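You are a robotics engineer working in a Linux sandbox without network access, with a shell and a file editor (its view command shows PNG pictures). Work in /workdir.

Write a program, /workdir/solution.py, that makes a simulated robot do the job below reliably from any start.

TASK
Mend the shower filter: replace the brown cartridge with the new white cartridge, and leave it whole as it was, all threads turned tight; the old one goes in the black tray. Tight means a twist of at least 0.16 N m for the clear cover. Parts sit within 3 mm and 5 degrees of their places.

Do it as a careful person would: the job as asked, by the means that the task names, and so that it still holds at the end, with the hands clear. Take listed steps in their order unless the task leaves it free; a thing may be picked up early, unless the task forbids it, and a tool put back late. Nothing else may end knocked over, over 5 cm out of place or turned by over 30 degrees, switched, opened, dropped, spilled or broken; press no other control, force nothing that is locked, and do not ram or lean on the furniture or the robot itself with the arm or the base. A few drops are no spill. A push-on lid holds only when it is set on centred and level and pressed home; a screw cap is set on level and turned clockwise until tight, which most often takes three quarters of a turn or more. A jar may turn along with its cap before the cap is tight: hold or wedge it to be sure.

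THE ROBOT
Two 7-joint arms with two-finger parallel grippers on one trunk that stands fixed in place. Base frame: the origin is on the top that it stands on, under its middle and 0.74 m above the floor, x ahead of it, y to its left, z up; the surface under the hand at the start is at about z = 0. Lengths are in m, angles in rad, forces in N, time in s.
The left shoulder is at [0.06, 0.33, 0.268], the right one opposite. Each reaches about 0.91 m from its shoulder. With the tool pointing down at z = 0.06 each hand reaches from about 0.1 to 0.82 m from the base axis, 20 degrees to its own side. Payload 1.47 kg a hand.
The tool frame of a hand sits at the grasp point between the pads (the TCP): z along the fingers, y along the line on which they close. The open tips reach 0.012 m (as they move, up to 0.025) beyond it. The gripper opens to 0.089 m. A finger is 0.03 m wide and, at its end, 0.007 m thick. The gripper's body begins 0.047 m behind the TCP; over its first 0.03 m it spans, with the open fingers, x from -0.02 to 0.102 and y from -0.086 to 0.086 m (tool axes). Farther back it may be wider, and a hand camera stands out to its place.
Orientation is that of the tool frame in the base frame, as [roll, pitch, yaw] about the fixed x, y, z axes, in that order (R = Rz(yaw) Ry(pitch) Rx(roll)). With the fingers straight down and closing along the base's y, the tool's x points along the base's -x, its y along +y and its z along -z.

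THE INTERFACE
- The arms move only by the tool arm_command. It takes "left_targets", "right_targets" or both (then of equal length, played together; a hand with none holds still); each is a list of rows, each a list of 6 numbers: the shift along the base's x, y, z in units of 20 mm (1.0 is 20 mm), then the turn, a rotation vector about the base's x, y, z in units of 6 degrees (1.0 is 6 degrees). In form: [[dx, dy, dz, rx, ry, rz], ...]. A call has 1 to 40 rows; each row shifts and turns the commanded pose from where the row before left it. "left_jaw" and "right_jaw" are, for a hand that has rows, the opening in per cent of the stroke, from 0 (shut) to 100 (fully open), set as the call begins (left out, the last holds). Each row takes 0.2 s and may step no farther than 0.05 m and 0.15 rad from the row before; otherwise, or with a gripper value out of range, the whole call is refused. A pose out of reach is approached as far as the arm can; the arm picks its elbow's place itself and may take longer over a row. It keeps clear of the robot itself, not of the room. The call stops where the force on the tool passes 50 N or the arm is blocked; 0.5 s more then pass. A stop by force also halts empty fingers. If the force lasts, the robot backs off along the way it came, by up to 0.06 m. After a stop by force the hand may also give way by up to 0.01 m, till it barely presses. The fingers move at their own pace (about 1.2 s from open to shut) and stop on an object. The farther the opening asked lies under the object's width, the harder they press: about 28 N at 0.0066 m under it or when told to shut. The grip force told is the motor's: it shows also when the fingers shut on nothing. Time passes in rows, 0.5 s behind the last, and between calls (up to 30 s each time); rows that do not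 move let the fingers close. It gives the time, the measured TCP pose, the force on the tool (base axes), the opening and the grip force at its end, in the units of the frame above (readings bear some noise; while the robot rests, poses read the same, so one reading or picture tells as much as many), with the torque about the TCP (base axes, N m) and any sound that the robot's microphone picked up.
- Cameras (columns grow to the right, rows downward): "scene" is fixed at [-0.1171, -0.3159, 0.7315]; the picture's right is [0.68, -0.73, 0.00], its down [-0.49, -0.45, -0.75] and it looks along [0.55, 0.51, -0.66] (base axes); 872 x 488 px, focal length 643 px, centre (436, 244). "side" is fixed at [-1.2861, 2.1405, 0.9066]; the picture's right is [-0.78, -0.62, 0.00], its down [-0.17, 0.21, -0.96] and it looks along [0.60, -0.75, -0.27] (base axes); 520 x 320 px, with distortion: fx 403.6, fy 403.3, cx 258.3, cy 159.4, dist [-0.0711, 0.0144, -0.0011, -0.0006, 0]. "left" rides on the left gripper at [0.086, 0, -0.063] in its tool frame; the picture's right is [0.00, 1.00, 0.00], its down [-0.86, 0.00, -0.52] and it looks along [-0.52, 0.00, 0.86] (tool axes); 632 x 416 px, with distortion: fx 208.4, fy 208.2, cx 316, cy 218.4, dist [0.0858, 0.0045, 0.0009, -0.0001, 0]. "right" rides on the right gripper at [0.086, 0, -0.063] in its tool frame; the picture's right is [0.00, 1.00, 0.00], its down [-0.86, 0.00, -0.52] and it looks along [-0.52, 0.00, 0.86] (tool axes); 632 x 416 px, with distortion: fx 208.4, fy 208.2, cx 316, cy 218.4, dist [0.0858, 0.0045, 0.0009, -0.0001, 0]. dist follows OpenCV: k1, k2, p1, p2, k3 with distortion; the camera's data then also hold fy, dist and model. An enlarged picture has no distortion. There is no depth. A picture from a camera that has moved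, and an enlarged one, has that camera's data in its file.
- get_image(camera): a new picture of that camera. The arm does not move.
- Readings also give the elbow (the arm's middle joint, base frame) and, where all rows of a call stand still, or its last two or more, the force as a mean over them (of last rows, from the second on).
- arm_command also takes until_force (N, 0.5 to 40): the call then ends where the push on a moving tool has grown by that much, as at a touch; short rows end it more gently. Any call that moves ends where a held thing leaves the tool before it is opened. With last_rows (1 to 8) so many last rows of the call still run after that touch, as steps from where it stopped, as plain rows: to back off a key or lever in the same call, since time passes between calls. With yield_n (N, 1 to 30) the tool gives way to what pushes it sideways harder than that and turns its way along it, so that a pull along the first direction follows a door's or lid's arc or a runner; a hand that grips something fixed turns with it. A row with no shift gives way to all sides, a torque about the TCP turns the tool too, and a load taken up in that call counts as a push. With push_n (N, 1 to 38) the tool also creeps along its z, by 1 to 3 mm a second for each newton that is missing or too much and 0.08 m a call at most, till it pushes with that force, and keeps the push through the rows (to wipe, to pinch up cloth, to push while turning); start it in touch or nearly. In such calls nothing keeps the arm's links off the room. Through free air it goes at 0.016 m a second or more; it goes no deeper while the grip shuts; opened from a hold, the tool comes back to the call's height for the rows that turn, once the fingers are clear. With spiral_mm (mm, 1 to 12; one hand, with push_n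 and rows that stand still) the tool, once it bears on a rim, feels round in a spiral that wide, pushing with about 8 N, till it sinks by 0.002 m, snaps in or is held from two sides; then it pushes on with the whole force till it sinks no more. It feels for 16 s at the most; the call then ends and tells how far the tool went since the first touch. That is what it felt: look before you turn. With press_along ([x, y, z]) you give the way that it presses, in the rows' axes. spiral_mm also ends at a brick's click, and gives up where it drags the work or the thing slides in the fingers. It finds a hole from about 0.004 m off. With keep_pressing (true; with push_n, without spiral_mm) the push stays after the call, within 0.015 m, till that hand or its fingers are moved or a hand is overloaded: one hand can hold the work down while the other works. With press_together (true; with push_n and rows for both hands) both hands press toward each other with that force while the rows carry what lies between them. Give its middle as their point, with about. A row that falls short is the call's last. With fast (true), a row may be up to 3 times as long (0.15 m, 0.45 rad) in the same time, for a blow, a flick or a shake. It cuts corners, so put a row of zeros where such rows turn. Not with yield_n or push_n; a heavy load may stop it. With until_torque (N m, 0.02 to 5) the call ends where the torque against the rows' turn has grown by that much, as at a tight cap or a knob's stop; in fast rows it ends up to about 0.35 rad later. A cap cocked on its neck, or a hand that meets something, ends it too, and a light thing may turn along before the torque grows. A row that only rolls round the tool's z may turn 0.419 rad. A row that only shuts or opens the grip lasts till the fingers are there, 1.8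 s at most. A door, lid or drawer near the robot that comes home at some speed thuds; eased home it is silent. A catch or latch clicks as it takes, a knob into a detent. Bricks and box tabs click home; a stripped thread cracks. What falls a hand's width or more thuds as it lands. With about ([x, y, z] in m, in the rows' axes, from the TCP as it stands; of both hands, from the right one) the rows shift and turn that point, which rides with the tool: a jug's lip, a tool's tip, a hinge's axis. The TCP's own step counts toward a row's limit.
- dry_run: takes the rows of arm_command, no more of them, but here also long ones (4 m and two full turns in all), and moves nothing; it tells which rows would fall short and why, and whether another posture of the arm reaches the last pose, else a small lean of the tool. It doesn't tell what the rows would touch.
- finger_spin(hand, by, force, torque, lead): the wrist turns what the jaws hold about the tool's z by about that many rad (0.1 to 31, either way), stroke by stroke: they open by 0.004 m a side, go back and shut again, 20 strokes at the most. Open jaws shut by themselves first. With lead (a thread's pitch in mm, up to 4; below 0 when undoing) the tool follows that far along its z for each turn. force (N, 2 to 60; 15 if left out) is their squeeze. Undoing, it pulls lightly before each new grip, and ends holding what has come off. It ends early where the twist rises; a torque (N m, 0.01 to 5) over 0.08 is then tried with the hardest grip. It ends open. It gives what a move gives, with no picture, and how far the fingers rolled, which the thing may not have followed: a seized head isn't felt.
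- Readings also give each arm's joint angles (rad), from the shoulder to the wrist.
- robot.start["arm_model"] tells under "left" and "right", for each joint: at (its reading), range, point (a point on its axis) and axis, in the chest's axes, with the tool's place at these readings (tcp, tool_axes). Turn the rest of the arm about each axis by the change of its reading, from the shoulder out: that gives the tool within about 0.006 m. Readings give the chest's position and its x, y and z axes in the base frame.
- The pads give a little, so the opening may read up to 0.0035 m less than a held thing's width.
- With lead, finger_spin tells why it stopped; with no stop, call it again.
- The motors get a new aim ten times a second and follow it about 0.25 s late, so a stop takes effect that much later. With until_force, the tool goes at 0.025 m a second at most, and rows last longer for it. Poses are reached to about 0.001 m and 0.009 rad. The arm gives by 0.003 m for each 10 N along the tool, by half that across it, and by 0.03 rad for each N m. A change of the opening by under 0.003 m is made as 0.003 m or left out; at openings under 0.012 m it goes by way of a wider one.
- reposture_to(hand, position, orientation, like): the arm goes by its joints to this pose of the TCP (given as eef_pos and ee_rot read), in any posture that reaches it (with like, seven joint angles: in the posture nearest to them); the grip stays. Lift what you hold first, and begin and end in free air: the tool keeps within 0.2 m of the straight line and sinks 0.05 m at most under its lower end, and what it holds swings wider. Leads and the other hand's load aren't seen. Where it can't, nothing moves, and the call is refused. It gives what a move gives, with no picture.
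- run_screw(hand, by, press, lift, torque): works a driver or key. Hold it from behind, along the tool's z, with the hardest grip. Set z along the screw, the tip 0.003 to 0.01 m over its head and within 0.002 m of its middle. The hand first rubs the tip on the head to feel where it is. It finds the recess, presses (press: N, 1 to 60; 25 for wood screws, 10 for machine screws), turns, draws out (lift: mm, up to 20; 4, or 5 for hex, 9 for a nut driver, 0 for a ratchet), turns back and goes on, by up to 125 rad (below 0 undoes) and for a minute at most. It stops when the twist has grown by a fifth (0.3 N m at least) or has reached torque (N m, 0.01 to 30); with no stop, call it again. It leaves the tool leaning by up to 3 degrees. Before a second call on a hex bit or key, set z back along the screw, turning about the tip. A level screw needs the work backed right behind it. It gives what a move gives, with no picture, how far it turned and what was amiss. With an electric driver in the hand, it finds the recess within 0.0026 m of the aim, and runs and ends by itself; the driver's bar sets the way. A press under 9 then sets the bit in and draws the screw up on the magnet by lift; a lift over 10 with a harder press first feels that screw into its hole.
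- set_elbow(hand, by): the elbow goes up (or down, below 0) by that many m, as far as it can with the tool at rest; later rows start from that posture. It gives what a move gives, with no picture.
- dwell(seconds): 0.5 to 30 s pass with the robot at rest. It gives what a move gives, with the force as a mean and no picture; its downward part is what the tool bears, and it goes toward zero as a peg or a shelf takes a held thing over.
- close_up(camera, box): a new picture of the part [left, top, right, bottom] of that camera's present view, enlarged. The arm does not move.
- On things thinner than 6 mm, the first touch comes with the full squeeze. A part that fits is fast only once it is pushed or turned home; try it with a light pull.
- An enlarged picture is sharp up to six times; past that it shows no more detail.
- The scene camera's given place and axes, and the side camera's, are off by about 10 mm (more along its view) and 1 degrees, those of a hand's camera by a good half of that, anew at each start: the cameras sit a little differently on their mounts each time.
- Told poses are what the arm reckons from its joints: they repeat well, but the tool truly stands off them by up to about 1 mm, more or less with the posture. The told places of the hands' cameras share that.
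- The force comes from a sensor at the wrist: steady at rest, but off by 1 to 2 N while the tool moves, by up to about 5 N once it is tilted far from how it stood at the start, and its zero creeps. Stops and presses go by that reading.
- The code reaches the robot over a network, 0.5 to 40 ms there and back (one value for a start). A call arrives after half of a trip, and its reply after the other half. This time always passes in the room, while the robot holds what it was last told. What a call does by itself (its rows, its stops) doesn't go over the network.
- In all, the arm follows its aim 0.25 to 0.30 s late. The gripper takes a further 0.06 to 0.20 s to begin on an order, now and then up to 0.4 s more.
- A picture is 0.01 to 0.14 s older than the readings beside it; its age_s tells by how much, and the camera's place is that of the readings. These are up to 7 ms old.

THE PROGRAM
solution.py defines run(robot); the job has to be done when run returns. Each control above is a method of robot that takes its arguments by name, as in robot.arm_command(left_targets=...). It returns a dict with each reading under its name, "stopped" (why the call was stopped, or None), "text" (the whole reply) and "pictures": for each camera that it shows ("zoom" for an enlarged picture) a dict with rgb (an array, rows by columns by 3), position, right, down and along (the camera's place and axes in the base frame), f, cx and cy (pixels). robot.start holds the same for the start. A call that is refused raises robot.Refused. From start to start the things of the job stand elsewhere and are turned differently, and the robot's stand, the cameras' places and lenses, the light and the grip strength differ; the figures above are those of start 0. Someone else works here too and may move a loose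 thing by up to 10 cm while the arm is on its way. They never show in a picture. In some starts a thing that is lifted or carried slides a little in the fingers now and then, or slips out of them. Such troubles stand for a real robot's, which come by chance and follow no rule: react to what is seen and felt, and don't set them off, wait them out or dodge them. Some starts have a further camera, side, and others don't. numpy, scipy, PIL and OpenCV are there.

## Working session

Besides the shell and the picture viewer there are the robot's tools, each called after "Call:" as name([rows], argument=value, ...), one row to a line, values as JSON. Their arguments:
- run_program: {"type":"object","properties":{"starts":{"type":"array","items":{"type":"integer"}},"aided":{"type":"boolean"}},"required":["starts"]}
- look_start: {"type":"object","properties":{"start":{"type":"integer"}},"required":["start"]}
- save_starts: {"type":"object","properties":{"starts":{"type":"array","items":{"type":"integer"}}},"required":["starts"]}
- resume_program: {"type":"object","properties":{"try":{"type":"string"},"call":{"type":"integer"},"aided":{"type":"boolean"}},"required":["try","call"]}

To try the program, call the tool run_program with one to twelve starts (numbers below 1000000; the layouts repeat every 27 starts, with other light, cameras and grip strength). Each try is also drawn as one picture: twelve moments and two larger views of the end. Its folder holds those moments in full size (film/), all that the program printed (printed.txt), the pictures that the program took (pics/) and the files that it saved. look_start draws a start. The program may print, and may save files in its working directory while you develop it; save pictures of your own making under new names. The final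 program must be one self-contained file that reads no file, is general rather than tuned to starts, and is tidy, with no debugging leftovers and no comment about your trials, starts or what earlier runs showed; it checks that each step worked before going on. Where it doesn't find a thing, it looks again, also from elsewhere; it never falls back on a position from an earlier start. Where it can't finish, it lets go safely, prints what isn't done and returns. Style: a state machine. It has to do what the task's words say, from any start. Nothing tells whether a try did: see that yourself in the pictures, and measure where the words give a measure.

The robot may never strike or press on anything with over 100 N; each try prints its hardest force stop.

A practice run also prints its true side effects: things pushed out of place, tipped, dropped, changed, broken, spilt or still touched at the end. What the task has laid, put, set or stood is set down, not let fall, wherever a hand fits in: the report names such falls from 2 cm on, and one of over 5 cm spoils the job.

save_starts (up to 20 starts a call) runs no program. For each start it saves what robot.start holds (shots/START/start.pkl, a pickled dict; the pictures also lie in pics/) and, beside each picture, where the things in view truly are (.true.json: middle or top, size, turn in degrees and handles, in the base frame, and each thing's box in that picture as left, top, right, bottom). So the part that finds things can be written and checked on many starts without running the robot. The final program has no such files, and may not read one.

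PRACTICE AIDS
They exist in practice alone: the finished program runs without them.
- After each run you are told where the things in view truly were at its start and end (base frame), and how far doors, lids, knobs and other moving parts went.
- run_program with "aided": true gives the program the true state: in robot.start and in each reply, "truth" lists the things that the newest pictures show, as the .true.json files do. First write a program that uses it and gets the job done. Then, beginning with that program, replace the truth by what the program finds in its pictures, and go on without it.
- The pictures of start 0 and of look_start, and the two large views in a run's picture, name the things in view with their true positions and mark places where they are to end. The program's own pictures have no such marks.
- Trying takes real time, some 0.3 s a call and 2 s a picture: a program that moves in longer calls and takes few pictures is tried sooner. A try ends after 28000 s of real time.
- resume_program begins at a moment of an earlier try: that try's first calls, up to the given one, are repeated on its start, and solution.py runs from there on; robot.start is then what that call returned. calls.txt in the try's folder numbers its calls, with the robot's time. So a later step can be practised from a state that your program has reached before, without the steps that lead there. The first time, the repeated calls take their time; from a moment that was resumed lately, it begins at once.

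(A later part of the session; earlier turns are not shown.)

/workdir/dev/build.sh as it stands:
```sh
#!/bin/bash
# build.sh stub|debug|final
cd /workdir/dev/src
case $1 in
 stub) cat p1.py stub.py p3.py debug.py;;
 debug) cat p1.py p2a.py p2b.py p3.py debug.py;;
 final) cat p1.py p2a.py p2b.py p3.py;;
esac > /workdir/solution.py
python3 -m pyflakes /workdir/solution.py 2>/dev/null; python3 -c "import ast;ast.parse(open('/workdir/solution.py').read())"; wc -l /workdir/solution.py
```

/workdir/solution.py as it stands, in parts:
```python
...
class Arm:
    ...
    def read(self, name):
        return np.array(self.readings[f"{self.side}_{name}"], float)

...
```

```bash
cd /workdir/dev && sed -n 301,570p src/p1.py
```

```text
    def balls(self, q, opening=None):
        """Middles, radii and links of the balls round the arm; fingers and load are link 8."""
        opening = self.opening if opening is None else opening
        tip, half = tip_reach(opening), opening / 2
        knuckles = [(0, s * (half + out), z, radius) for s in (-1, 1) for out, z, radius in
                    ((0.034, 2 * tip - 0.092, 0.013), (0.012, tip - 0.05, 0.016))]
        fingers = [(x, s * (half + 0.004), tip - back, 0.007) for s, x, back in
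                   product((-1, 1), (-0.009, 0.009), (0.007, 0.025))]
        if self.load:
            part = PARTS[self.load.kind]
            end = min(part.radius, part.height / 2)
            fingers += [(*(self.load.foot + self.load.axes[:, 2] * h), part.radius)
                        for h in np.linspace(end, part.height - end, 3)]
        hand = np.vstack([HAND_BALLS, knuckles, fingers])
        middles = np.vstack([LINK_BALLS[:, 1:4] * (1, -self.outward, 1) + self.shoulder,
                             hand[:, :3] @ self.zero_axes.T + self.zero_tcp])
        links = np.r_[LINK_BALLS[:, 0], [7] * (len(hand) - len(fingers)), [8] * len(fingers)]
        placed = [middles[np.minimum(links, 7) == i] @ inverse(rotation) + shift[..., None, :]
                  for i, (rotation, shift) in enumerate(self.frames(q))]
        return np.concatenate(placed, -2), np.r_[LINK_BALLS[:, 4], hand[:, 3]], links

    # Readings.

    def read(self, name):
        return np.array(self.readings[f"{self.side}_{name}"], float)

    tcp = property(lambda self: self.read("eef_pos"))
    axes = property(lambda self: Rotation.from_euler("xyz", self.read("ee_rot")).as_matrix())
    heading = property(lambda self: np.arctan2(-self.axes[0, 1], self.axes[1, 1]))
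    joints = property(lambda self: self.read("joint angles"))
    opening = property(lambda self: float(self.read("grip_width")))
    push = property(lambda self: self.read("force")[2])
    weight = property(lambda self: self.tare[0] - self.push)
    twist = property(lambda self: self.read("moment")[2] - self.tare[1])

    def carried(self):
        """The held part in base axes."""
        return Thing(self.load.kind, self.tcp + self.axes @ self.load.foot, self.axes @ self.load.axes)

    def take(self, thing):
        self.load = Thing(thing.kind, (thing.foot - self.tcp) @ self.axes, self.axes.T @ thing.axes)

    def unloaded(self):
        """The arm without what it holds, to plan later moves with."""
        arm = copy(self)
        arm.load = None
        return arm

    # Moves.

    def call(self, control, **arguments):
        reply = getattr(self.robot, control)(**arguments)
        self.readings.update(reply)
        if self.load and "left the tool" in (reply["stopped"] or ""):
            self.readings.update(self.robot.dwell(seconds=1.5))
        if self.load and self.opening < 0.005:
            lost, self.load = self.carried(), None
            raise Lost(lost, "slipped from the fingers")
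        return reply

    def rows(self, steps, **options):
        """Play steps (shift in m, turn in rad); tell whether they ran to their end."""
        options[f"{self.side}_targets"] = (np.array(steps) / np.repeat([0.02, 6 * DEG], 3)).tolist()
        return not self.call("arm_command", **options)["stopped"]

    def rest(self, rows=2, **options):
        self.rows(np.zeros((rows, 6)), **options)

    def jaw(self, opening):
        self.rest(1, **{f"{self.side}_jaw": float(np.clip(100 * opening / STROKE, 0, 100))})

    def spread(self, opening):
        if abs(opening - self.opening) > 0.003:
            self.jaw(opening)

    def grip(self, width, name):
        self.tare = self.push, self.read("moment")[2]
        self.jaw(0.0)
        if not -0.0045 < width - self.opening < (0.012 if name == SEAL else 0.0045):
            raise Stuck(f"the {self.side} hand has no proper grip on the {name}")

    def glide(self, tcp, axes=None, pace=0.02, **options):
        """Move in a straight line, by pace in each row."""
        swing = np.zeros(3) if axes is None else Rotation.from_matrix(axes @ self.axes.T).as_rotvec()
        count = int(np.clip(np.ceil(max(norm(tcp - self.tcp) / pace, norm(swing) / 0.12)), 1, 40))
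        return self.rows([np.r_[tcp - self.tcp, swing] / count] * count, **options)

    def rise(self, by, pace=0.02):
        self.glide(self.tcp + Z * by, pace=pace)

    def settle(self, tcp, axes, within=0.002):
        """Reach a pose in free air."""
        for _ in range(3):
            if norm((tcp - self.tcp) * (1, 1, 0.3)) < within and np.abs(axes - self.axes).max() < 0.01:
                break
            self.glide(tcp, axes, pace=0.01)

    def feel(self, tcp, force=4.0, axes=None, pace=0.004):
        """Move toward a pose until something holds the tool; tell whether it got there."""
        for _ in range(4):
            before = self.tcp
            if self.glide(tcp, axes, pace, until_force=force) or norm(self.tcp - before) < 0.001:
                break
        return norm(tcp - self.tcp) < 0.003 + GIVE * force

    def spin(self, angle, pace=0.4, **options):
        """Turn the upright tool counterclockwise as seen from above."""
        count = max(1, int(np.ceil(abs(angle) / pace)))
        return self.rows([np.r_[0, 0, 0, Z * angle / count]] * count, **options)

    def bear(self, height, force):
        """Push straight down to a height or a force, in steps that undo the arm's sideways give."""
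        start, axes, sunk = self.tcp, self.axes, 0.0
        for _ in range(40):
            before = self.tcp[2]
            if before < height + 0.0005 or self.push > force:
                break
            self.glide(at_height(start, max(before - min(sunk, 0.002), height) - 0.0015), axes, pace=0.002)
            sunk = before - self.tcp[2]

    def ease(self):
        """Take back the downward push that the arm's give has stored."""
        start, axes = self.tcp, self.axes
        for _ in range(8):
            if self.push < 4:
                break
            self.glide(at_height(start, self.tcp[2] + GIVE * min(1.2 * self.push, 10)), axes)


# ---------------------------------------------------------------- planning

RANKS_TRIED = (0, 1, 3, 7, 15, 30, 60, 120)  # plans of neighbouring ranks are much alike


@dataclass
class Plan:
    cost: float
    option: int
    poses: list
    postures: np.ndarray


class Planner:
    """Chooses postures and joint paths that keep the arms off the things and each other."""

    def __init__(self, arms, things):
        self.arms, self.things = arms, things
        self.random = np.random.default_rng(0)

    def other(self, arm):
        return next(a for a in self.arms if a.side != arm.side)

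    def landmarks(self):
        """Points that span the part of the table which is known."""
        return np.array([arm.shoulder for arm in self.arms] + [p for thing in self.things.values() for p in thing.corners()])

    def clearance(self, arm, q, opening=None, touching=(), other_q=None):
        """The narrowest gap for each posture; the gripper may meet the things in touching."""
        middles, radii, links = arm.balls(q, opening)
        gaps = middles[..., 2] - radii
        if touching:
            gaps[..., links == 8] = 1.0
        if LEAFLET not in self.things:  # the tallest thing may stand anywhere
            gaps[..., links >= 4] -= SHEET_TOP[2]
        sides = self.landmarks()[:, 1]  # and others as tall may stand beside the workplace
        inside = np.minimum(middles[..., 1] - sides.min(), sides.max() - middles[..., 1]) + 0.14
        gaps = np.minimum(gaps, np.hypot(*np.maximum([inside, middles[..., 2] - SHEET_TOP[2]], 0)) - radii)
        for name, thing in self.things.items():
            points = middles
            if touching and thing.kind in TRAYS:  # fingers may go down to a tray's floor
                points = middles.copy()
                points[..., links == 8, 2] = np.maximum(points[..., links == 8, 2], radii[links == 8] + 0.016)
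            gap = thing.distance(points) - radii
            if name in touching:
                gap[..., links >= 7] = 1.0
            gaps = np.minimum(gaps, gap)
        least = gaps[..., links >= 2].min(-1)

        def between(mine, theirs, their_radii):
            a = middles[..., mine, :]
            square = (a * a).sum(-1)[..., None] + (theirs * theirs).sum(-1)[..., None, :] - 2 * a @ inverse(theirs)
            return (np.sqrt(np.abs(square)) - radii[mine, None] - their_radii).min((-1, -2))

        other = self.other(arm)
        theirs, their_radii, _ = other.balls(other.joints if other_q is None else other_q)
        trunk = links <= 2
        return np.min([least, between(links >= 2, theirs, their_radii) - 0.008,
                       between(links >= 2, MAST_BALLS[:, :3], MAST_BALLS[:, 3]) - 0.008,
                       between(links >= 6, middles[..., trunk, :], radii[trunk])], 0)

    def plans(self, arm, options, rolls=12, bias=0.0, gap=0.003, **context):
        """Clear postures, best first, for options that each are a short run of tool poses."""
        tcp = np.array([[pose[0] for pose in option] for option in options])
        axes = np.array([[pose[1] for pose in option] for option in options])
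        roll = arm.easy_roll(tcp[:, :1], axes[:, :1]) + np.arange(rolls)[:, None, None] * 2 * np.pi / rolls
        q = arm.postures(tcp, axes, roll)
        first, twin = q[..., :1, :], q[[1, 0, 3, 2]]
        q = np.where((norm(twin - first) < norm(q - first))[..., None], twin, q).reshape(-1, tcp.shape[1], 7)
        option = np.arange(len(q)) % len(options)
        slack = np.minimum(q - arm.limits[:, 0], arm.limits[:, 1] - q).min((1, 2)) - 0.06
        change = np.ptp(q, axis=1).max(-1)
        keep = (slack > 0.02) & (change < 1.0) & (q[..., 3].min(1) > 0.7) & (q[..., 5].min(1) > 0.15)
        q, option, slack, change = q[keep], option[keep], slack[keep], change[keep]
        if not len(q):
            return []
        gaps = self.clearance(arm, q, **context).min(1)
        rotation, shift = arm.frames(q[:, -1])[3]
        elbow = (rotation @ arm.pivots[3] + shift)[:, 2]
        cost = (0.06 / np.clip(gaps, 0.001, 0.04) + 0.1 / np.minimum(slack, 0.5) + change - 4 * elbow
                + 0.5 * np.abs(q[:, 0, 2]) + 0.8 * np.abs(q[:, 0, 4]) + 0.15 * norm(q[:, 0] - arm.joints)
                + np.broadcast_to(bias, len(options))[option])
        return [Plan(cost[i], option[i], options[option[i]], q[i]) for i in np.argsort(cost) if gaps[i] > gap]

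    def raised(self, arm, q, by):
        """The posture near q with the tool that much higher, or q if there is none."""
        tcp, axes = arm.pose_at(q)
        near = arm.postures(tcp + Z * by, axes, q[6] + np.linspace(-0.3, 0.3, 13)).reshape(-1, 7)
        near = near[((near > arm.limits[:, 0] + 0.05) & (near < arm.limits[:, 1] - 0.05)).all(1)]
        return near[np.argmin(norm(near - q))] if len(near) else q

    def route(self, arm, goal):
        """Postures that lead to the goal by clear straight lines of the joints, or None."""
        start = arm.joints
        ends = np.array([start, goal])
        end_gaps, end_tcps = self.clearance(arm, ends), arm.pose_at(ends)[0]

        def clear(stops, sag=np.inf):
            q = np.vstack([np.linspace(a, b, 3 + int(norm(b - a) / 0.06)) for a, b in zip([start] + stops, stops)])
            tcps = arm.pose_at(q)[0]
            wanted = np.minimum((end_gaps - 0.003 + 0.1 * norm(tcps[:, None] - end_tcps)).min(1), 0.022)
            return tcps[:, 2].min() > end_tcps[:, 2].min() - sag and (self.clearance(arm, q) > wanted).all()

        lifts = [[]] + [[self.raised(arm, q, by) for q in which] for by in (0.05, 0.11, 0.2)
                        for which in ([start], [goal], [start, goal])]
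        for sag, stops in product((0.03, np.inf), lifts):
            if clear(stops + [goal], sag):
                return stops + [goal]
        first, last = self.raised(arm, start, 0.11), self.raised(arm, goal, 0.11)
        for spread in np.linspace(0.1, 1.0, 150):
            via = (first + last) / 2 + self.random.normal(0, spread, 7)
            via = np.clip(via, arm.limits[:, 0] + 0.1, arm.limits[:, 1] - 0.1)
            for stops in ([via, goal], [first, via, last, goal]):
                if clear(stops):
                    return stops
        return None

    def travel(self, arm, plans):
        """Take the arm to the first posture of the best plan that it can get to."""
        for plan in (plan for rank, plan in enumerate(plans) if rank in RANKS_TRIED):
            stops = self.route(arm, plan.postures[0])
            try:
                if stops and all(self.swing(arm, q) for q in stops):
                    return plan
            except arm.robot.Refused:
                continue
        raise NoWay(f"the {arm.side} arm has no clear way")

    def swing(self, arm, goal):
        """Follow a straight line of the joints, in pieces so short that the robot keeps to it."""
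        line = arm.pose_at(np.linspace(arm.joints, goal, 12))[0]
        bulge = norm(line - np.linspace(line[0], line[-1], 12)).max()
        if bulge > 0.12 or line[:, 2].min() < line[[0, -1], 2].min() - 0.03:
            return self.swing(arm, (arm.joints + goal) / 2) and self.swing(arm, goal)
        tcp, axes = arm.pose_at(goal)
        if np.abs(goal - arm.joints).max() > 0.01:
            arm.call("reposture_to", hand=arm.side, position=tcp.tolist(), like=goal.tolist(),
                     orientation=Rotation.from_matrix(axes).as_euler("xyz").tolist())
        return norm(arm.tcp - tcp) < 0.01 and np.abs(goal - arm.joints).max() < 0.5
```

```bash
cd /workdir/dev && cat src/p2a.py
```

```text
# ------------------------------------------------------------------ shapes

# Looks against the table's grey: log of red/green, blue/green and brightness; then their spreads.
TINTS = {
    "brass": (0.2, -0.62, -0.3, 0.09, 0.28, 0.55), "wood": (0.21, -0.32, 0.0, 0.06, 0.12, 0.4),
    "tan": (0.21, -0.44, -0.2, 0.06, 0.15, 0.4), "brown": (0.33, -0.42, -1.1, 0.09, 0.16, 0.5),
    "red": (0.95, -0.08, -0.8, 0.3, 0.16, 0.75), "black": (0.0, 0.02, -1.1, 0.08, 0.09, 0.42),
    "white": (0.02, -0.01, 0.38, 0.05, 0.07, 0.25), "steel": (0.04, -0.03, -0.1, 0.07, 0.1, 0.7),
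    "glass": (-0.03, 0.01, -0.38, 0.06, 0.08, 0.35), "blue": (-0.12, 0.06, -0.35, 0.07, 0.05, 0.4),
    "grey": (0.0, 0.0, -0.05, 0.05, 0.07, 0.35), "paper": (0.03, -0.01, 0.2, 0.06, 0.08, 0.7),
}
# Turned parts in mm: walls (radius, from, to), rims (radius, height) and rings of a tint.
CARTRIDGE = ([(20, 1.2, 70), (6, 70, 95.8)], [(20, 1.2), (20, 7), (20, 63), (20, 70), (6, 70), (6, 95.8), (4.8, 97)])
TURNED = {
    OLD: (*CARTRIDGE, [(20, 20, "brown"), (20, 50, "brown"), (14, 70, "tan"), (10, 0, "tan")]),
    NEW: (*CARTRIDGE, [(20, 35, "steel"), (14, 70, "white"), (10, 0, "white")]),
    SIEVE: ([(20, 0, 10)], [(20, 0), (20, 10), (7.6, 0), (7.6, 10)], [(13, 0, "steel"), (13, 10, "steel")]),
    SEAL: ([(13.5, 0, 10)], [(13.5, 0), (13.5, 10), (7.6, 0), (7.6, 10)],
           [(10.5, 0, "red"), (13.5, 5, "red"), (10.5, 10, "red")]),
    COVER: ([(28.4, 0, 76), (29, 76, 82)], [(25, 0), (28.7, 0), (28.5, 15), (29, 76), (29, 82), (26, 85)],
            [(29, 25, "blue"), (29, 55, "blue"), (15, 85, "steel")]),
    BODY: ([(29, 2, 35), (24, 35, 47)], [(29, 2), (29, 35), (24.3, 36), (24, 47), (21.5, 48)], []),
}
FULL_COVER = (*TURNED[COVER][:2], [(29, 40, "glass"), (15, 85, "steel")])
PORT = ([(12.3, 28, 36), (10, 36, 49)], [(10, 36), (10, 49), (7.5, 49)], [(10, 41, "brass"), (10, 45, "brass")])
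PORT_HEIGHT = 0.0175
# The leaflet's border and ruled lines, in mm across and up the sheet, and spots of its print.
SHEET_LINES = [(-210, 0, 210, 0), (-210, 0, -210, 300), (210, 0, 210, 300), (-210, 300, 210, 300),
               (-200, 143, 50, 143), (-101, 12, -101, 240), (0, 143, 0, 240), (101, 143, 101, 240), (52, 12, 52, 125)]
SHEET_SPOTS = [(188, 259, "red"), (151, 209, "red"), (68, 66, "brass"), (185, 66, "brass")] + [
    (across, up, "paper") for across, up in product((-190, -85, 25, 195), (25, 235))]


def skin(kind):
    """Points all over the walls of a turned part, in its own axes."""
    ring = turn(Z, np.arange(20) * np.pi / 10) @ X
    return np.vstack([radius * ring + height * Z for radius, start, end in TURNED[kind][0]
                      for height in np.linspace(start, end, 2 + int((end - start) / 8))]) / 1000


class Shape:
    """What shows of things: points of edges with their direction, spots of a tint, and round walls."""

    def __init__(self, things, step):
        self.step, self.edges, self.spots, self.walls = step, [], [], []
        closed = {BODY, COVER} <= {thing.kind for thing in things}
        for thing in things:
            if thing.kind not in TURNED:
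                self.add_flat(thing)
            elif closed and thing.kind == COVER:
                self.add_turned(thing.foot, thing.axes, *FULL_COVER)
            elif not closed or thing.kind == BODY:
                self.add_turned(thing.foot, thing.axes, *TURNED[thing.kind])
            if thing.kind == BODY:
                for side in (-1, 1):
                    self.add_turned(thing.foot + thing.axes[:, 2] * PORT_HEIGHT,
                                    thing.axes @ turn(Y, side * np.pi / 2), *PORT)
        self.edges, self.spots = np.vstack(self.edges), np.vstack(self.spots)

    def add_flat(self, thing):
        if thing.kind == LEAFLET:
            sheet = np.array([X, unit(SHEET_TOP - SHEET_FOOT)]) / 1000
            lines = SHEET_FOOT + np.reshape(SHEET_LINES, (-1, 2, 2)) @ sheet
            spots = [(SHEET_FOOT + (across, up) @ sheet, tint) for across, up, tint in SHEET_SPOTS]
        else:
            size, ring = np.array(TRAYS[thing.kind]), [(-1, -1), (1, -1), (1, 1), (-1, 1)]
            lines = [(size * (*ring[i - 1], z), size * (*ring[i], z)) for i in range(4) for z in (0.1, 0.9)]
            spots = [(size * (x, y, 0.5), "black" if thing.kind == SCRAP else "wood")
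                     for x, y in product((-0.75, 0, 0.75), repeat=2)]
            spots += [(size * (x, y, 0) + 0.03 * np.array([x, y, 0]), "grey") for x, y in ((-1, 0), (1, 0), (0, -1), (0, 1))]
        for start, end in thing.foot + np.array(lines) @ thing.axes.T:
            points = np.linspace(start, end, 3 + int(norm(end - start) / (4 * self.step)))[1:-1]
            self.edges += [np.r_[point, unit(end - start)] for point in points]
        self.spots += [np.r_[thing.foot + thing.axes @ point, TINTS[tint]] for point, tint in spots]

    def add_turned(self, foot, axes, walls, rims, rings):
        def circle(radius, height, step):
            count = max(6, int(2 * np.pi * radius / 1000 / step))
            out = turn(Z, np.arange(count) * 2 * np.pi / count) @ X @ axes.T
            return foot + (radius * out + height * axes[:, 2]) / 1000, np.cross(axes[:, 2], out)

        for radius, start, end in np.array(walls) / 1000:
            self.walls.append((foot + axes[:, 2] * start, axes[:, 2], end - start, radius * np.linalg.det(axes)))
        self.edges += [np.hstack(circle(*rim, self.step)) for rim in rims]
        for radius, height, tint in rings:
            self.spots += [np.r_[point, TINTS[tint]] for point in circle(radius, height, 0.011)[0]]

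    def outline(self, eye):
        """Points and directions of all edges, with the walls' flanks, for each place of the eye."""
        found = [np.broadcast_to(self.edges, eye.shape[:-1] + self.edges.shape)]
        for base, axis, length, radius in self.walls:
            out = eye - base - ((eye - base) @ axis)[..., None] * axis
            cosine = radius / np.maximum(norm(out), radius)[..., None]
            count = int(length / self.step + 0.3)
            for side in (-1, 1):
                flank = base + radius * (cosine * unit(out) + side * np.sqrt(1 - cosine ** 2) * np.cross(axis, unit(out)))
                points = flank[..., None, :] + np.outer((np.arange(count) + 0.5) * length / max(count, 1), axis)
                found.append(np.concatenate([points, np.broadcast_to(axis, points.shape)], -1))
        found = np.concatenate(found, -2)
        return found[..., :3], found[..., 3:]

    def shows(self, points, eye):
        """Whether no wall stands between each point and the eye."""
        ray = eye[..., None, :] - points
        free = np.ones(ray.shape[:-1], bool)
        for base, axis, length, radius in self.walls:
            start = points - base
            height, climb = start @ axis, ray @ axis + 1e-9
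            a = dot(ray, ray) - climb ** 2 + 1e-12
            b = (dot(start, ray) - height * climb) / a
            c = (dot(start, start) - height ** 2 - (radius - 0.0002) ** 2) / a
            half = np.sqrt(np.maximum(b * b - c, 0))
            middle, span = (length / 2 - height) / climb, (length / 2 - 0.0001) / np.abs(climb)
            free &= np.maximum(np.maximum(-b - half, middle - span), 0) >= np.minimum(half - b, middle + span)
        return free


# ---------------------------------------------------------------- pictures

def grid(middle, reach, step):
    """Points on the table round a middle."""
    x, y = np.meshgrid(*(step * np.arange(-int(r / step), int(r / step) + 1) for r in np.broadcast_to(reach, 2)))
    return at_height(middle, 0) + np.c_[x.ravel(), y.ravel(), 0 * x.ravel()]


def look_up(image, pixels, *layer):
    column, row = (np.clip(pixels[..., i] + 0.5, 0, image.shape[1 - i] - 1).astype(int) for i in (0, 1))
    return image[(row, column, *layer)]


WORKPLACE = (0.42, 0.0), (0.36, 0.55)  # middle and reach of the table's part where things may stand
TABLE = grid(*WORKPLACE, 0.03)


class View:
    """A picture of a hand camera."""

    def __init__(self, arm, picture, balls):
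        self.arm, self.picture, self.balls = arm, picture, balls
        self.hand = arm.tcp, arm.axes
        self.size = np.array(picture["rgb"].shape[1::-1])
        self.rgb = cv2.GaussianBlur(np.float32(picture["rgb"]), (0, 0), 1.0)
        self.focal = np.array([picture["f"], picture.get("fy", picture["f"])])
        self.centre = np.array([picture["cx"], picture["cy"]])
        self.dist = picture.get("dist", np.zeros(5))
        tone = np.sqrt(self.rgb + 40)
        self.slopes = [cv2.Sobel(tone, -1, *way, scale=1 / 8) for way in ((1, 0), (0, 1))]
        self.grain = np.median(norm(self.slopes[0][::3, ::3]))

    @property
    def pose(self):
        told = np.array([self.picture[name] for name in ("right", "down", "along")]).T
        return (self.picture["position"] + told @ self.arm.mount[:3],
                told @ Rotation.from_rotvec(self.arm.mount[3:]).as_matrix())

    @cached_property
    def rays(self):
        """The line of sight for each square of 8 pixels."""
        pixels = np.dstack(np.meshgrid(*(np.arange(4.0, size + 4, 8) for size in self.size)))
        flat = cv2.undistortPoints(((pixels - self.centre) / self.focal).reshape(-1, 2), np.eye(3), self.dist)
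        return unit(np.insert(flat.reshape(pixels.shape), 2, 1.0, -1)) @ self.pose[1].T

    @cached_property
    def depths(self):
        """How far each line of sight is free of the robot."""
        middles, radii = self.balls[:, :3] - self.pose[0], self.balls[:, 3] + 0.003
        along = self.rays @ middles.T
        return np.where((dot(middles, middles) - along ** 2 < radii ** 2) & (along > 0.05), along, np.inf).min(-1)

    @cached_property
    def tints(self):
        """The picture in the terms of TINTS."""
        red, green, blue = np.log(self.rgb + 3).transpose(2, 0, 1)
        tints = np.dstack([red - green, blue - green, green])
        pixels = self.project(TABLE)
        return tints - np.median(look_up(tints, pixels[self.sees(TABLE, pixels)]), 0)

    @cached_property
    def gaps(self):
        """The distance from each pixel to the nearest edge, for each of eight directions of the normal."""
        best = np.argmax(self.slopes[0] ** 2 + self.slopes[1] ** 2, -1)[..., None]
        dx, dy = (np.take_along_axis(slope, best, -1)[..., 0] / self.grain for slope in self.slopes)
        edges, angle = cv2.Canny(np.int16(10 * dx), np.int16(10 * dy), 25, 45, L2gradient=True) > 0, np.arctan2(dy, dx)
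        return np.dstack([cv2.distanceTransform(np.uint8(~edges | (np.abs(np.sin(angle - way)) > 0.35)), cv2.DIST_L2, 3)
                          for way in np.arange(8) * np.pi / 8])

    def project(self, points):
        eye, axes = self.pose
        local = (points - eye) @ axes
        flat = np.clip(local[..., :2] / np.maximum(local[..., 2:], 1e-3), -3, 3)
        k1, k2, p1, p2, _ = self.dist
        r2, skew = dot(flat, flat)[..., None], np.array([p2, p1])
        return self.centre + self.focal * (flat * (1 + r2 * (k1 + k2 * r2) + 2 * (flat @ skew)[..., None]) + r2 * skew)

    def frame(self, points, margin):
        """A box round points as the camera sees them from where its hand is now."""
        points = (points[:, None] + margin * np.array([X, Y, -X, -Y])).reshape(-1, 3)
        pixels = self.project((points - self.arm.tcp) @ self.arm.axes @ self.hand[1].T + self.hand[0])
        low, high = np.clip([pixels.min(0), pixels.max(0)], 0, self.size)
        half = np.maximum(high - low, self.size / 6) / 2
        middle = np.clip((low + high) / 2, half, self.size - half)
        return np.r_[middle - half, middle + half].astype(int).tolist()

    def blank(self, leaflet):
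        """End the lines of sight at the leaflet, whose print shows things that are not there."""
        slope = SHEET_TOP - SHEET_FOOT
        to_sheet = leaflet.axes @ np.linalg.inv([X * SHEET_HALF, slope / 2, np.cross(X, slope)])
        eye = (self.pose[0] - leaflet.foot - leaflet.axes @ (SHEET_FOOT + slope / 2)) @ to_sheet
        rays = self.rays @ to_sheet
        depths = -eye[2] / rays[..., 2]
        hit = (depths > 0) & (np.abs(eye + rays * depths[..., None]).max(-1) < 1)
        self.depths[hit] = np.minimum(self.depths, depths + 0.005)[hit]

    def sees(self, points, pixels):
        inside = (np.abs(pixels - self.size / 2) < self.size / 2 - 3).all(-1)
        return inside & (norm(points - self.pose[0]) < look_up(self.depths, pixels / 8 - 0.5))

    def trace(self, shape):
        """Pixels of a shape's outline, their normals, and which of them show."""
        eye = self.pose[0]
        points, directions = shape.outline(eye)
        pixels = self.project(points)
        normals = unit(self.project(points + 1e-4 * directions) - pixels)[:, ::-1] * (1, -1)
        return pixels, normals, shape.shows(points, eye) & self.sees(points, pixels)

    def colouring(self, shape, feet, axes, hastily):
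        """How much better than the bare table the picture suits a shape's tints, for each pose."""
        points = shape.spots[:, :3] @ inverse(axes) + feet[:, None]
        pixels, wanted, spread = self.project(points), shape.spots[:, 3:6], shape.spots[:, 6:]
        suits, bare = (np.exp(-0.5 * norm((tints - wanted) / spread) ** 2) for tints in (look_up(self.tints, pixels), 0))
        facing = suits >= 0 if hastily else shape.shows(shape.spots[:, :3], apply(inverse(axes), self.pose[0] - feet))
        return ((suits - bare) * (facing & self.sees(points, pixels))).sum(1) / np.maximum(facing.sum(1), 1)

    def edging(self, shape, feet, axes, slack):
        """How much of a shape's outline lies near edges, and how much of it is in view, for each pose."""
        eye = apply(inverse(axes), self.pose[0] - feet)
        local, directions = shape.outline(eye)
        points = local @ inverse(axes) + feet[:, None]
        pixels = self.project(points)
        run = self.project(points + 1e-4 * directions @ inverse(axes)) - pixels
        way = np.rint(np.arctan2(run[..., 1], run[..., 0]) * 8 / np.pi).astype(int)
        blur = 0.8 + slack * self.focal[0] / norm(points - self.pose[0])
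        along, athwart = (np.exp(-0.5 * (look_up(self.gaps, pixels, (way + by) % 8) / blur) ** 2) for by in (4, 0))
        facing = shape.shows(local, eye)
        share = (facing & self.sees(points, pixels)) / np.maximum(facing.sum(1), 1)[:, None]
        return dot(along - 0.5 * athwart - 0.1, share), share.sum(1)

    def crossings(self, pixels, normals, offsets):
        """How clear an edge is at each offset along each normal, and where exactly it lies."""
        tangents = normals[:, ::-1] * (1, -1)
        line = np.float32(pixels[:, None] + offsets[:, None] * normals[:, None])
        dx, dy = (np.mean([cv2.remap(slope, line + np.float32(aside * tangents[:, None]), None, cv2.INTER_LINEAR)
                           for aside in (-2, 0, 2)], 0) for slope in self.slopes)
        across, along = (norm(dx * way[:, 0, None, None] + dy * way[:, 1, None, None]) for way in (normals, tangents))
        before, after = np.roll(across, 1, 1), np.roll(across, -1, 1)
        peak = (across > before) & (across >= after) & (across > 2 * along)
        exact = offsets + peak * 0.5 * (after - before) / np.maximum(2 * across - before - after, 1e-9)
        return peak * across ** 3 / (across ** 3 + (3 * self.grain) ** 3), exact

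    def match(self, placed, spread, expected=0.0, step=0.002):
        """Find the offsets for which the outline of placed(offsets) lies on edges, and how much of it does."""
        random, best = np.random.default_rng(0), np.zeros(len(spread))
        for rough in (True, False):
            origin = best
            pixels, normals, shown = self.trace(Shape(placed(expected + origin * spread), step))
            if shown.mean() < 0.15:
                return expected + best * spread, 0.0
            moved = [self.project(Shape(placed(expected + (origin + nudge) * spread), step).outline(self.pose[0])[0])
                     for nudge in 0.01 * np.eye(len(best))]
            rates = dot(moved - pixels, normals).T[shown] / 0.01
            reach = int(np.clip(2.5 * rough * np.percentile(norm(rates), 90), 6, 120))
            clear, exact = self.crossings(pixels[shown], normals[shown], np.arange(-reach, reach + 1.0))
            tries, width = best[None], 1.0
            while rough and width * reach > 3:
                blur = max(width * reach / 14, 1.0)
                near = cv2.GaussianBlur(cv2.dilate(clear, np.ones((1, 2 * int(blur) + 1))), (0, 1), blur)
                tries = np.vstack([tries, random.choice(tries, 1500) + random.normal(0, width, (1500, len(best)))])
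                columns = np.clip(np.rint(tries @ rates.T).astype(int) + reach, 0, 2 * reach)
                merit = near[np.arange(len(rates)), columns].mean(1) - 0.004 * dot(tries, tries)
                tries, width = tries[np.argsort(-merit)[:60]], width / 2.2
            best = tries[0]
            for blur in (2.5, 2.0, 1.5, 1.2, 1.2):
                miss = exact - (rates @ (best - origin))[:, None]
                pull = clear * np.exp(-0.5 * (miss / blur) ** 2)
                weights = pull / (pull.sum(1, keepdims=True) + 0.2)
                best = best + np.linalg.solve((rates.T * weights.sum(1)) @ rates + 4 * np.eye(len(best)),
                                              rates.T @ dot(weights, miss) - 4 * best)
        return expected + best * spread, pull.max(1).mean()


def sift(views, group, feet, axes, step, count=1, askew=False, ground=None):
    """The likeliest places of a group of things, with their scores, near given poses of its first thing.

    With askew it may also tilt, and with ground, which gives the height under points, it rests on that.
    """
    first, random = group[0], np.random.default_rng(0)
    shape = Shape([thing.moved(-first.foot, first.axes.T, first.foot) for thing in group], 0.008)
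    middle = (first.middle - first.foot) @ first.axes

    def best(feet, axes, slack, keep):
        scores, feet = np.zeros(len(feet)), feet.copy()
        for view, some in product(views, np.array_split(np.arange(len(feet)), 1 + len(feet) // 500)):
            if ground and slack:
                points = skin(first.kind) @ inverse(axes[some]) + feet[some, None]
                feet[some, 2] += (ground(points) - points[..., 2]).max(1)
            scores[some] += view.colouring(shape, feet[some], axes[some], hastily=not slack)
            scores[some] += slack and view.edging(shape, feet[some], axes[some], slack)[0]
        order = np.argsort(-scores)[:keep]
        return scores[order], feet[order], axes[order]

    if first.kind != LEAFLET:  # its paper may be lighter or darker than the table
        _, feet, axes = best(feet, axes, 0, 12000)
    _, feet, axes = best(feet, axes, step / 2, 300)
    found = []
    while len(feet) and len(found) < 2 * count + 1:
        foot, turned = feet[:1], axes[:1]
        for width in np.repeat([1.0, 0.5, 0.25], 1 + askew):
            nudges = np.vstack([np.zeros(6), random.normal(0, 0.6 * width, (200 if askew else 80, 6))])
            nudges *= (step, step, step * askew, 0.2 * askew, 0.2 * askew, 0.12)
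            turns = Rotation.from_rotvec(nudges[:, 3:]).as_matrix() @ turned
            score, foot, turned = best(foot + nudges[:, :3] + (turned - turns) @ middle, turns, width * step / 3, 1)
        found.append((score[0], [t.moved(foot[0] - first.foot, turned[0] @ first.axes.T, first.foot) for t in group]))
        apart = (norm(feet - feet[0]) > 2.5 * step) | (np.abs(axes - axes[0]).max((1, 2)) > 0.6)
        feet, axes = feet[apart], axes[apart]
    return sorted(found, key=lambda place: -place[0])[:count]
```

```bash
cd /workdir/dev && cat src/p2b.py
```

```text
# ------------------------------------------------------------------- scene

# How finely a thing is searched for: the step in m, and the headings in degrees.
SEARCH_STEPS = {BODY: (0.007, range(0, 180, 15)), SCRAP: (0.015, range(0, 180, 10)),
                SPARES: (0.02, range(0, 180, 10)), LEAFLET: (0.025, range(0, 360, 6))}
LIKELY = 0.2  # score in a whole picture from which a place is worth a closer look
CLEAR = 0.36  # share of its outline that lies on edges when a thing is seen where it is expected
SURE = 0.5    # the same for a thing that is searched for
AS_IT_IS = np.zeros((1, 3)), np.eye(3)[None]
ASTRAY = 0.13  # how far round its last place a thing is looked for first
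MOUNT_ERRORS = np.array([0.005, 0.005, 0.011, 0.01, 0.01, 0.01])  # usual ones in a camera's told place and axes
DEPTH_ERRORS = MOUNT_ERRORS[2] * np.arange(-2, 3)


@dataclass
class Sighting:
    fit: float
    view: View
    seen: Thing  # the group's first thing as it appears, with the camera's errors
    group: list


@dataclass
class Guess:
    merit: float
    thing: Thing
    arm: Arm  # whose camera saw it

    def like(self, other):
        play = 0.008 if self.arm.calibrated and other.arm.calibrated else 0.025
        return norm(self.thing.middle - other.thing.middle) < play and self.thing.axes[:, 2] @ other.thing.axes[:, 2] > 0.95


class Scene:
    """What is known of the things, and the ways to renew it from pictures."""

    def __init__(self, arms):
        self.arms = arms
        self.things = {}  # all that is not in a hand
        self.stack = []   # the parts on the filter's body, from below
        self.whole = {}   # each arm's newest whole picture

    def names(self, name):
        """The names of all that moves along with a thing."""
        return [BODY] + self.stack if name == BODY or name in self.stack else [name]

    def group(self, name):
        return [self.things[n] for n in self.names(name)]

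    def note(self, group):
        self.things.update({thing.kind: thing for thing in group})

    def shift(self, name, by):
        self.note([thing.moved(by) for thing in self.group(name)])

    def floor(self, points):
        return TRAY_FLOOR * sum(self.things[name].covers(points) for name in TRAYS)

    def ground(self, points):
        """The height of the table, or of a tray's floor or rim, under points."""
        return sum(height * self.things[name].covers(points)
                   - (height - TRAY_FLOOR) * self.things[name].covers(points, TRAY_WALL)
                   for name, (_, _, height) in TRAYS.items())

    def carrier(self, name):
        """The thing on whose axis a part sits in the filter."""
        return self.things[self.stack[0] if name in (SIEVE, SEAL) and self.stack else BODY]

    def mount(self, name, z):
        carrier = self.carrier(name)
        self.things[name] = Thing(name, carrier.axis_at(z), carrier.axes)
        if name not in self.stack:
            self.stack.append(name)

    # Poses in which a thing may be, each as feet, axes and the step between them.

    def resting(self, kind, middle, reach, tilt=0):
        step, headings = (0.009, range(0, 360, 15)) if tilt == 90 else SEARCH_STEPS.get(kind, (0.006, [0]))
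        feet = np.repeat(grid(middle, reach, step), len(headings), 0)
        feet = feet[self.floor(feet) == 0] if kind == BODY else feet
        axes = turn(Z, np.resize(headings, len(feet)) * DEG) @ turn(Y, tilt * DEG)
        if kind in PARTS:
            feet[:, 2] = self.floor(feet) - Thing(kind, np.zeros(3), axes[0]).bottom
        if kind == LEAFLET:
            facing = np.all([dot(self.things[name].foot - feet, axes[:, :, 1]) < SHEET_FOOT[1] for name in TRAYS], 0)
            return feet[facing], axes[facing], step
        return feet, axes, step

    def perched(self, kind):
        part, random = PARTS[kind], np.random.default_rng(0)
        axes = Rotation.random(100000, random).as_matrix()
        top = part.mouth + max(part.radius, part.height / 2)
        middles = self.things[BODY].foot + random.uniform((-0.05, -0.05, 0.02), (0.05, 0.05, top), (len(axes), 3))
        return middles - axes[:, :, 2] * part.height / 2, axes, 0.011

    def threaded(self, kind):
        carrier, heights = self.carrier(kind), np.arange(PARTS[kind].seat, PARTS[kind].mouth + 0.002, 0.003)
        return np.array([carrier.axis_at(z) for z in heights]), np.array([carrier.axes] * len(heights)), 0.003

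    # Pictures.

    def look(self, arm, group=None, hands=True):
        """Take a picture, enlarged on a group of things if one is given."""
        balls = np.vstack([np.column_stack(a.balls(a.joints)[:2]) for a in self.arms if hands or a is not arm])
        if group is None:
            self.whole[arm] = View(arm, arm.call("get_image", camera=arm.side)["pictures"][arm.side], balls)
            return self.whole[arm]
        box = self.whole[arm].frame(Shape(group, 0.008).edges[:, :3], 0.018)
        return View(arm, arm.robot.close_up(camera=arm.side, box=box)["pictures"]["zoom"], balls)

    def discover(self, views):
        """Find the things in pictures of the whole workplace; tell what is still missing."""
        for name in (SCRAP, SPARES, LEAFLET):
            if name not in self.things:
                score, group = sift(views, [Thing(name, np.zeros(3))], *self.resting(name, *WORKPLACE), count=3)[0]
                if score < LIKELY * len(views):
                    return name
                self.note(group)
        for name, view in product((BODY, NEW), self.whole.values()):
            view.blank(self.things[LEAFLET])
            inside = [OLD, SIEVE, SEAL, COVER] if name == BODY else []
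            group = [Thing(name, np.zeros(3))] + [Thing(kind, Z * PARTS[kind].seat) for kind in inside]
            if name not in self.things and self.find(view, group, *(WORKPLACE if inside else (self.things[SPARES].foot, 0.2))):
                self.stack += inside
        return next((name for name in (BODY, NEW) if name not in self.things), None)

    def sight(self, arm, group, askew=False, view=None):
        """Match a group of things in an enlarged picture; what is inside the filter may lean in it."""
        view, pivot = view or self.look(arm, group), group[0].middle
        inside = [thing.kind for thing in group[1:] if thing.kind != COVER]

        def placed(offsets):
            lean, rotation = Rotation.from_rotvec([(*offsets[6:], 0), offsets[3:6]]).as_matrix()
            return [(thing.moved(0, lean, group[1].foot) if thing.kind in inside else thing)
                    .moved(offsets[:3], rotation, pivot) for thing in group]

        height, tilt = (0.006, 0.1) if askew else (0.0007, 0.005) if arm.calibrated else (0.005, 0.015)
        spread = np.array([0.004, 0.004, height, tilt, tilt, 0.12, 0.02, 0.02])
        away = np.r_[unit(pivot - view.pose[0]), np.zeros(5)]
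        matches = [view.match(placed, spread, away * depth) for depth in ([0] if arm.calibrated else DEPTH_ERRORS)]
        offsets, fit = max(matches, key=lambda match: match[1])
        return Sighting(fit, view, placed(offsets)[0], placed(offsets * (1, 1, askew, askew, askew, 1, 1, 1)))

    def find(self, view, group, middle, reach=ASTRAY):
        """Find a standing group within some reach of a point; None if it is not seen there."""
        kind = group[0].kind
        for score, found in sift([view], group, *self.resting(kind, middle, reach), count=4):
            if score > LIKELY and not self.taken(found[0]):
                sighting = self.sight(view.arm, found) if kind in TURNED else Sighting(0.9 * score, view, found[0], found)
                if sighting.fit > SURE:
                    self.note(sighting.group)
                    return sighting
        return None

    def taken(self, thing):
        """Whether the other cartridge is at this one's place."""
        twin = self.things.get({OLD: NEW, NEW: OLD}.get(thing.kind))
        return twin is not None and norm(twin.middle - thing.middle) < 0.02

    def review(self, arm, but=()):
        """Take a whole picture and follow the things in it that have left their places."""
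        view = self.look(arm)
        for name in sorted(set(self.things) - {*self.stack, *but}, key=lambda name: (name != LEAFLET, name)):
            shape = Shape(self.group(name), 0.008)
            edging, share = view.edging(shape, *AS_IT_IS, 0.005)
            near = name not in TURNED or norm(self.things[name].foot - view.pose[0]) < 0.4
            if near and share > 0.6 and edging + view.colouring(shape, *AS_IT_IS, hastily=False) < 1.5 * LIKELY * share:
                self.find(view, self.group(name), self.things[name].foot)
            if name == LEAFLET:
                view.blank(self.things[LEAFLET])
        return view

    def locate(self, arm, name):
        """See a thing at or near its last place."""
        view, group = self.review(arm, but=self.names(name)), self.group(name)
        first, askew = group[0], group[0].tilt > 0.01
        for reach in () if askew else (0.015, ASTRAY) if name in TURNED else (ASTRAY,):
            sighting = self.find(view, group, first.foot, reach)
            if sighting:
                return sighting
        sighting = self.sight(arm, group, askew) if name in TURNED else None
        if not sighting or sighting.fit < CLEAR + 0.1 * askew:
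            raise Lost(first, "is not at its place")
        self.note(sighting.group)
        return sighting

    def seek(self, arm, name):
        """Look under the hand for a thing that may have fallen; tell the poses that it may be in."""
        view = self.review(arm, but=self.names(name))
        if name not in PARTS:
            return [Guess(1.0, self.things[name], arm)] if self.find(view, self.group(name), view.pose[0], 0.27) else []
        pools = [(self.resting(name, view.pose[0], 0.27, tilt), False, None) for tilt in (0, 90, 180)]
        pools += [(poses, True, self.ground) for poses, _, _ in pools[:2]]
        pools += [(self.threaded(name), True, None), (self.perched(name), True, None)]
        guesses = []
        for poses, askew, ground in pools:
            for score, (thing,) in sift([view], self.group(name), *poses, count=3, askew=askew, ground=ground):
                if score > LIKELY and self.credible(view, thing):
                    thing, fit = self.examine(arm, thing, askew)
                    fit -= 0.05 if ground else 0.1 * askew  # the freer a pose, the better it fits by chance
                    on_stem = name in (OLD, NEW) and thing.tilt > 120 * DEG  # any drum fits with its stem hidden
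                    if fit > SURE and self.rests(thing):
                        guesses.append(Guess((fit - CLEAR + score / 5) / (3 if on_stem else 1), thing, arm))
        return sorted(guesses, key=lambda guess: -guess.merit)

    def examine(self, arm, thing, askew):
        """Match a part whose pose is only guessed in an enlarged picture; tell its pose and its fit."""
        view, starts = self.look(arm, [thing]), [thing, thing.flipped()] if thing.kind == COVER else [thing]
        best = max((self.sight(arm, [start], askew, view) for start in starts), key=lambda sighting: sighting.fit)
        if best.fit > CLEAR:
            best = self.sight(arm, best.group, askew, view)
        thing = best.group[0]
        return thing.flipped() if thing.kind in (SIEVE, SEAL) and thing.tilt > np.pi / 2 else thing, best.fit

    def conclude(self, rounds, needed):
        """Take the best guess that enough rounds of looking bear out; tell whether there is one."""
        rated = []
        for guess in chain(*rounds):
            merits = [max((other.merit for other in guesses if other.like(guess)), default=0) for guesses in rounds]
            if np.count_nonzero(merits) >= needed:
                rated.append((sum(merits) + guess.merit, guess.thing))
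        if rated and rated[0][1].kind in PARTS:
            self.accept(max(rated, key=lambda pair: pair[0])[1])
        return bool(rated)

    def credible(self, view, thing):
        """Whether a picture shows enough of a part in this pose to tell it from other things."""
        shape = Shape([thing], 0.008)
        if self.taken(thing) or view.edging(shape, *AS_IT_IS, 0.005)[1] < 0.8:
            return False
        if thing.kind == SIEVE:  # seen edge on, it is like any pair of lines
            return abs(unit(thing.middle - view.pose[0]) @ thing.axes[:, 2]) > 0.3
        return thing.kind in (NEW, COVER) or view.colouring(shape, *AS_IT_IS, hastily=False) > 0.1

    def in_filter(self, thing):
        """Whether a part stands on the axis of what carries it in the filter."""
        part = PARTS[thing.kind]
        return (not thing.fallen and thing.tilt * part.height < 0.009 and part.seat - 0.004 < thing.foot[2] < part.mouth + 0.004
                and norm(thing.foot - self.carrier(thing.kind).axis_at(thing.foot[2])) < 0.006)

    def level(self, thing):
        """Whether a part stands or lies flat on the table or in a tray."""
        return abs(np.sin(2 * thing.tilt)) < 0.25 and abs(thing.bottom - self.floor(thing.middle)) < 0.008

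    def rests(self, thing):
        """Whether something bears a part in this pose."""
        points = Shape([thing], 0.004).outline(thing.middle + X + Y)[0]
        others = [other for other in self.things.values() if other.kind != thing.kind]
        leaning = thing.bottom > -0.006 and min(other.distance(points).min() for other in others) < 0.015
        core = at_height(thing.middle, 0.02) if self.level(thing) else thing.middle
        apart = all(other.distance(core) > 0 for other in others if other.kind in (BODY, COVER, LEAFLET))
        sunk = any(other.distance(points).min() < -0.005 for other in others if other.kind in (OLD, NEW))
        return apart and not sunk and (self.level(thing) or leaning)

    def accept(self, thing):
        """Note where a part has come to rest."""
        name = thing.kind
        if self.in_filter(thing):
            self.mount(name, thing.foot[2])
        elif self.level(thing) and not thing.fallen:
            self.things[name] = Thing(name, at_height(thing.middle, self.floor(thing.middle)))
        else:
            self.things[name] = thing

    def inspect(self, arm):
        """See how the held part sits between the fingers, which may have squashed it."""
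        held, axes = arm.carried(), arm.axes
        squash = axes @ np.diag([1, arm.opening / PARTS[SEAL].grip_width if held.kind == SEAL else 1, 1]) @ axes.T

        def placed(offsets, form=squash):
            return [held.moved(axes @ offsets[:3], form @ Rotation.from_rotvec(axes[:, :2] @ offsets[3:]).as_matrix(),
                               arm.tcp + 0.015 * axes[:, 2])]

        slides = np.arange(0, PARTS[held.kind].height - PARTS[held.kind].grip_at, 0.012)
        view = self.look(arm, [held, held.moved(-Z * slides[-1])], hands=False)
        offsets, fit = view.match(placed, np.array([0.0015, 0.0007, 0.0015, 0.015, 0.04]))
        for swing, slide in product((0, -0.2, 0.2, -0.4, 0.4), slides):
            slid, merit = view.match(placed, np.array([0.005, 0.0007, 0.005, 0.015, 0.12]), np.r_[-slide * axes[2], 0, swing])
            merit -= 0.02 + 4 * norm(slid[:3]) + 0.2 * abs(slid[4])  # a greater change needs better proof
            if merit > fit:
                offsets, fit = slid, merit
            if fit > SURE + 0.1:
                break
        if fit > CLEAR:
            arm.take(placed(offsets, np.eye(3))[0])

    def calibrate(self, arm, sightings):
        """Correct the camera's mount so that the filter, as seen from several sides, stands upright in one place."""
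        rows, wanted = [np.eye(6, 8) / MOUNT_ERRORS[:, None]], [np.zeros(6)]
        for sighting in sightings:
            (eye, axes), seen = sighting.view.pose, sighting.seen
            for shift, lever, aim, error, noise in ((axes, seen.foot - eye, -np.eye(3, 2), seen.foot, 0.0006),
                                                    (0 * axes, Z, np.zeros((3, 2)), seen.axes[:, 2] - Z, 0.004)):
                rows.append(np.hstack([shift, np.cross(axes.T, lever).T, aim]) / noise)
                wanted.append(-error / noise)
        solution, misfit = np.linalg.lstsq(np.vstack(rows), np.concatenate(wanted), rcond=None)[:2]
        if misfit[0] > 100:
            raise Stuck("the views of the filter disagree")
        arm.mount, arm.calibrated = solution[:6], True
        self.shift(BODY, at_height(solution[6:], 0) - self.things[BODY].foot)
```

```bash
cd /workdir/dev && ./build.sh final && cp ../solution.py final_v2.txt && python3 - <<'E'
import re,ast,collections
s=open('/workdir/solution.py').read(); t=ast.parse(s)
names=set()
for n in ast.walk(t):
    if isinstance(n,(ast.FunctionDef,ast.ClassDef)): names.add(n.name)
    if isinstance(n,ast.Name) and isinstance(n.ctx,ast.Store): names.add(n.id)
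    if isinstance(n,ast.Attribute) and isinstance(n.ctx,ast.Store): names.add(n.attr)
c=collections.Counter(re.findall(r'\w+',s))
print('once:',[n for n in names if c[n]<2])
print('long:',[(i+1,len(l)) for i,l in enumerate(s.splitlines()) if len(l)>124])
print(re.findall(r'.*(?:open\(|pickle|truth|TODO|debug).*',s))
E
ls ../runs | sed 's/.*start//' | sort -n | uniq | tail -3
```

```text
1969 /workdir/solution.py
once: ['discard', 'survey', 'tighten', 'pick', 'unscrew', 'screw', 'recover', 'loosen', 'draw', 'finish', 'decide']
long: [(456, 125), (642, 125), (1022, 127), (1137, 128), (1177, 126), (1562, 125), (1755, 126), (1762, 127)]
[]
5519
5520
5521
```

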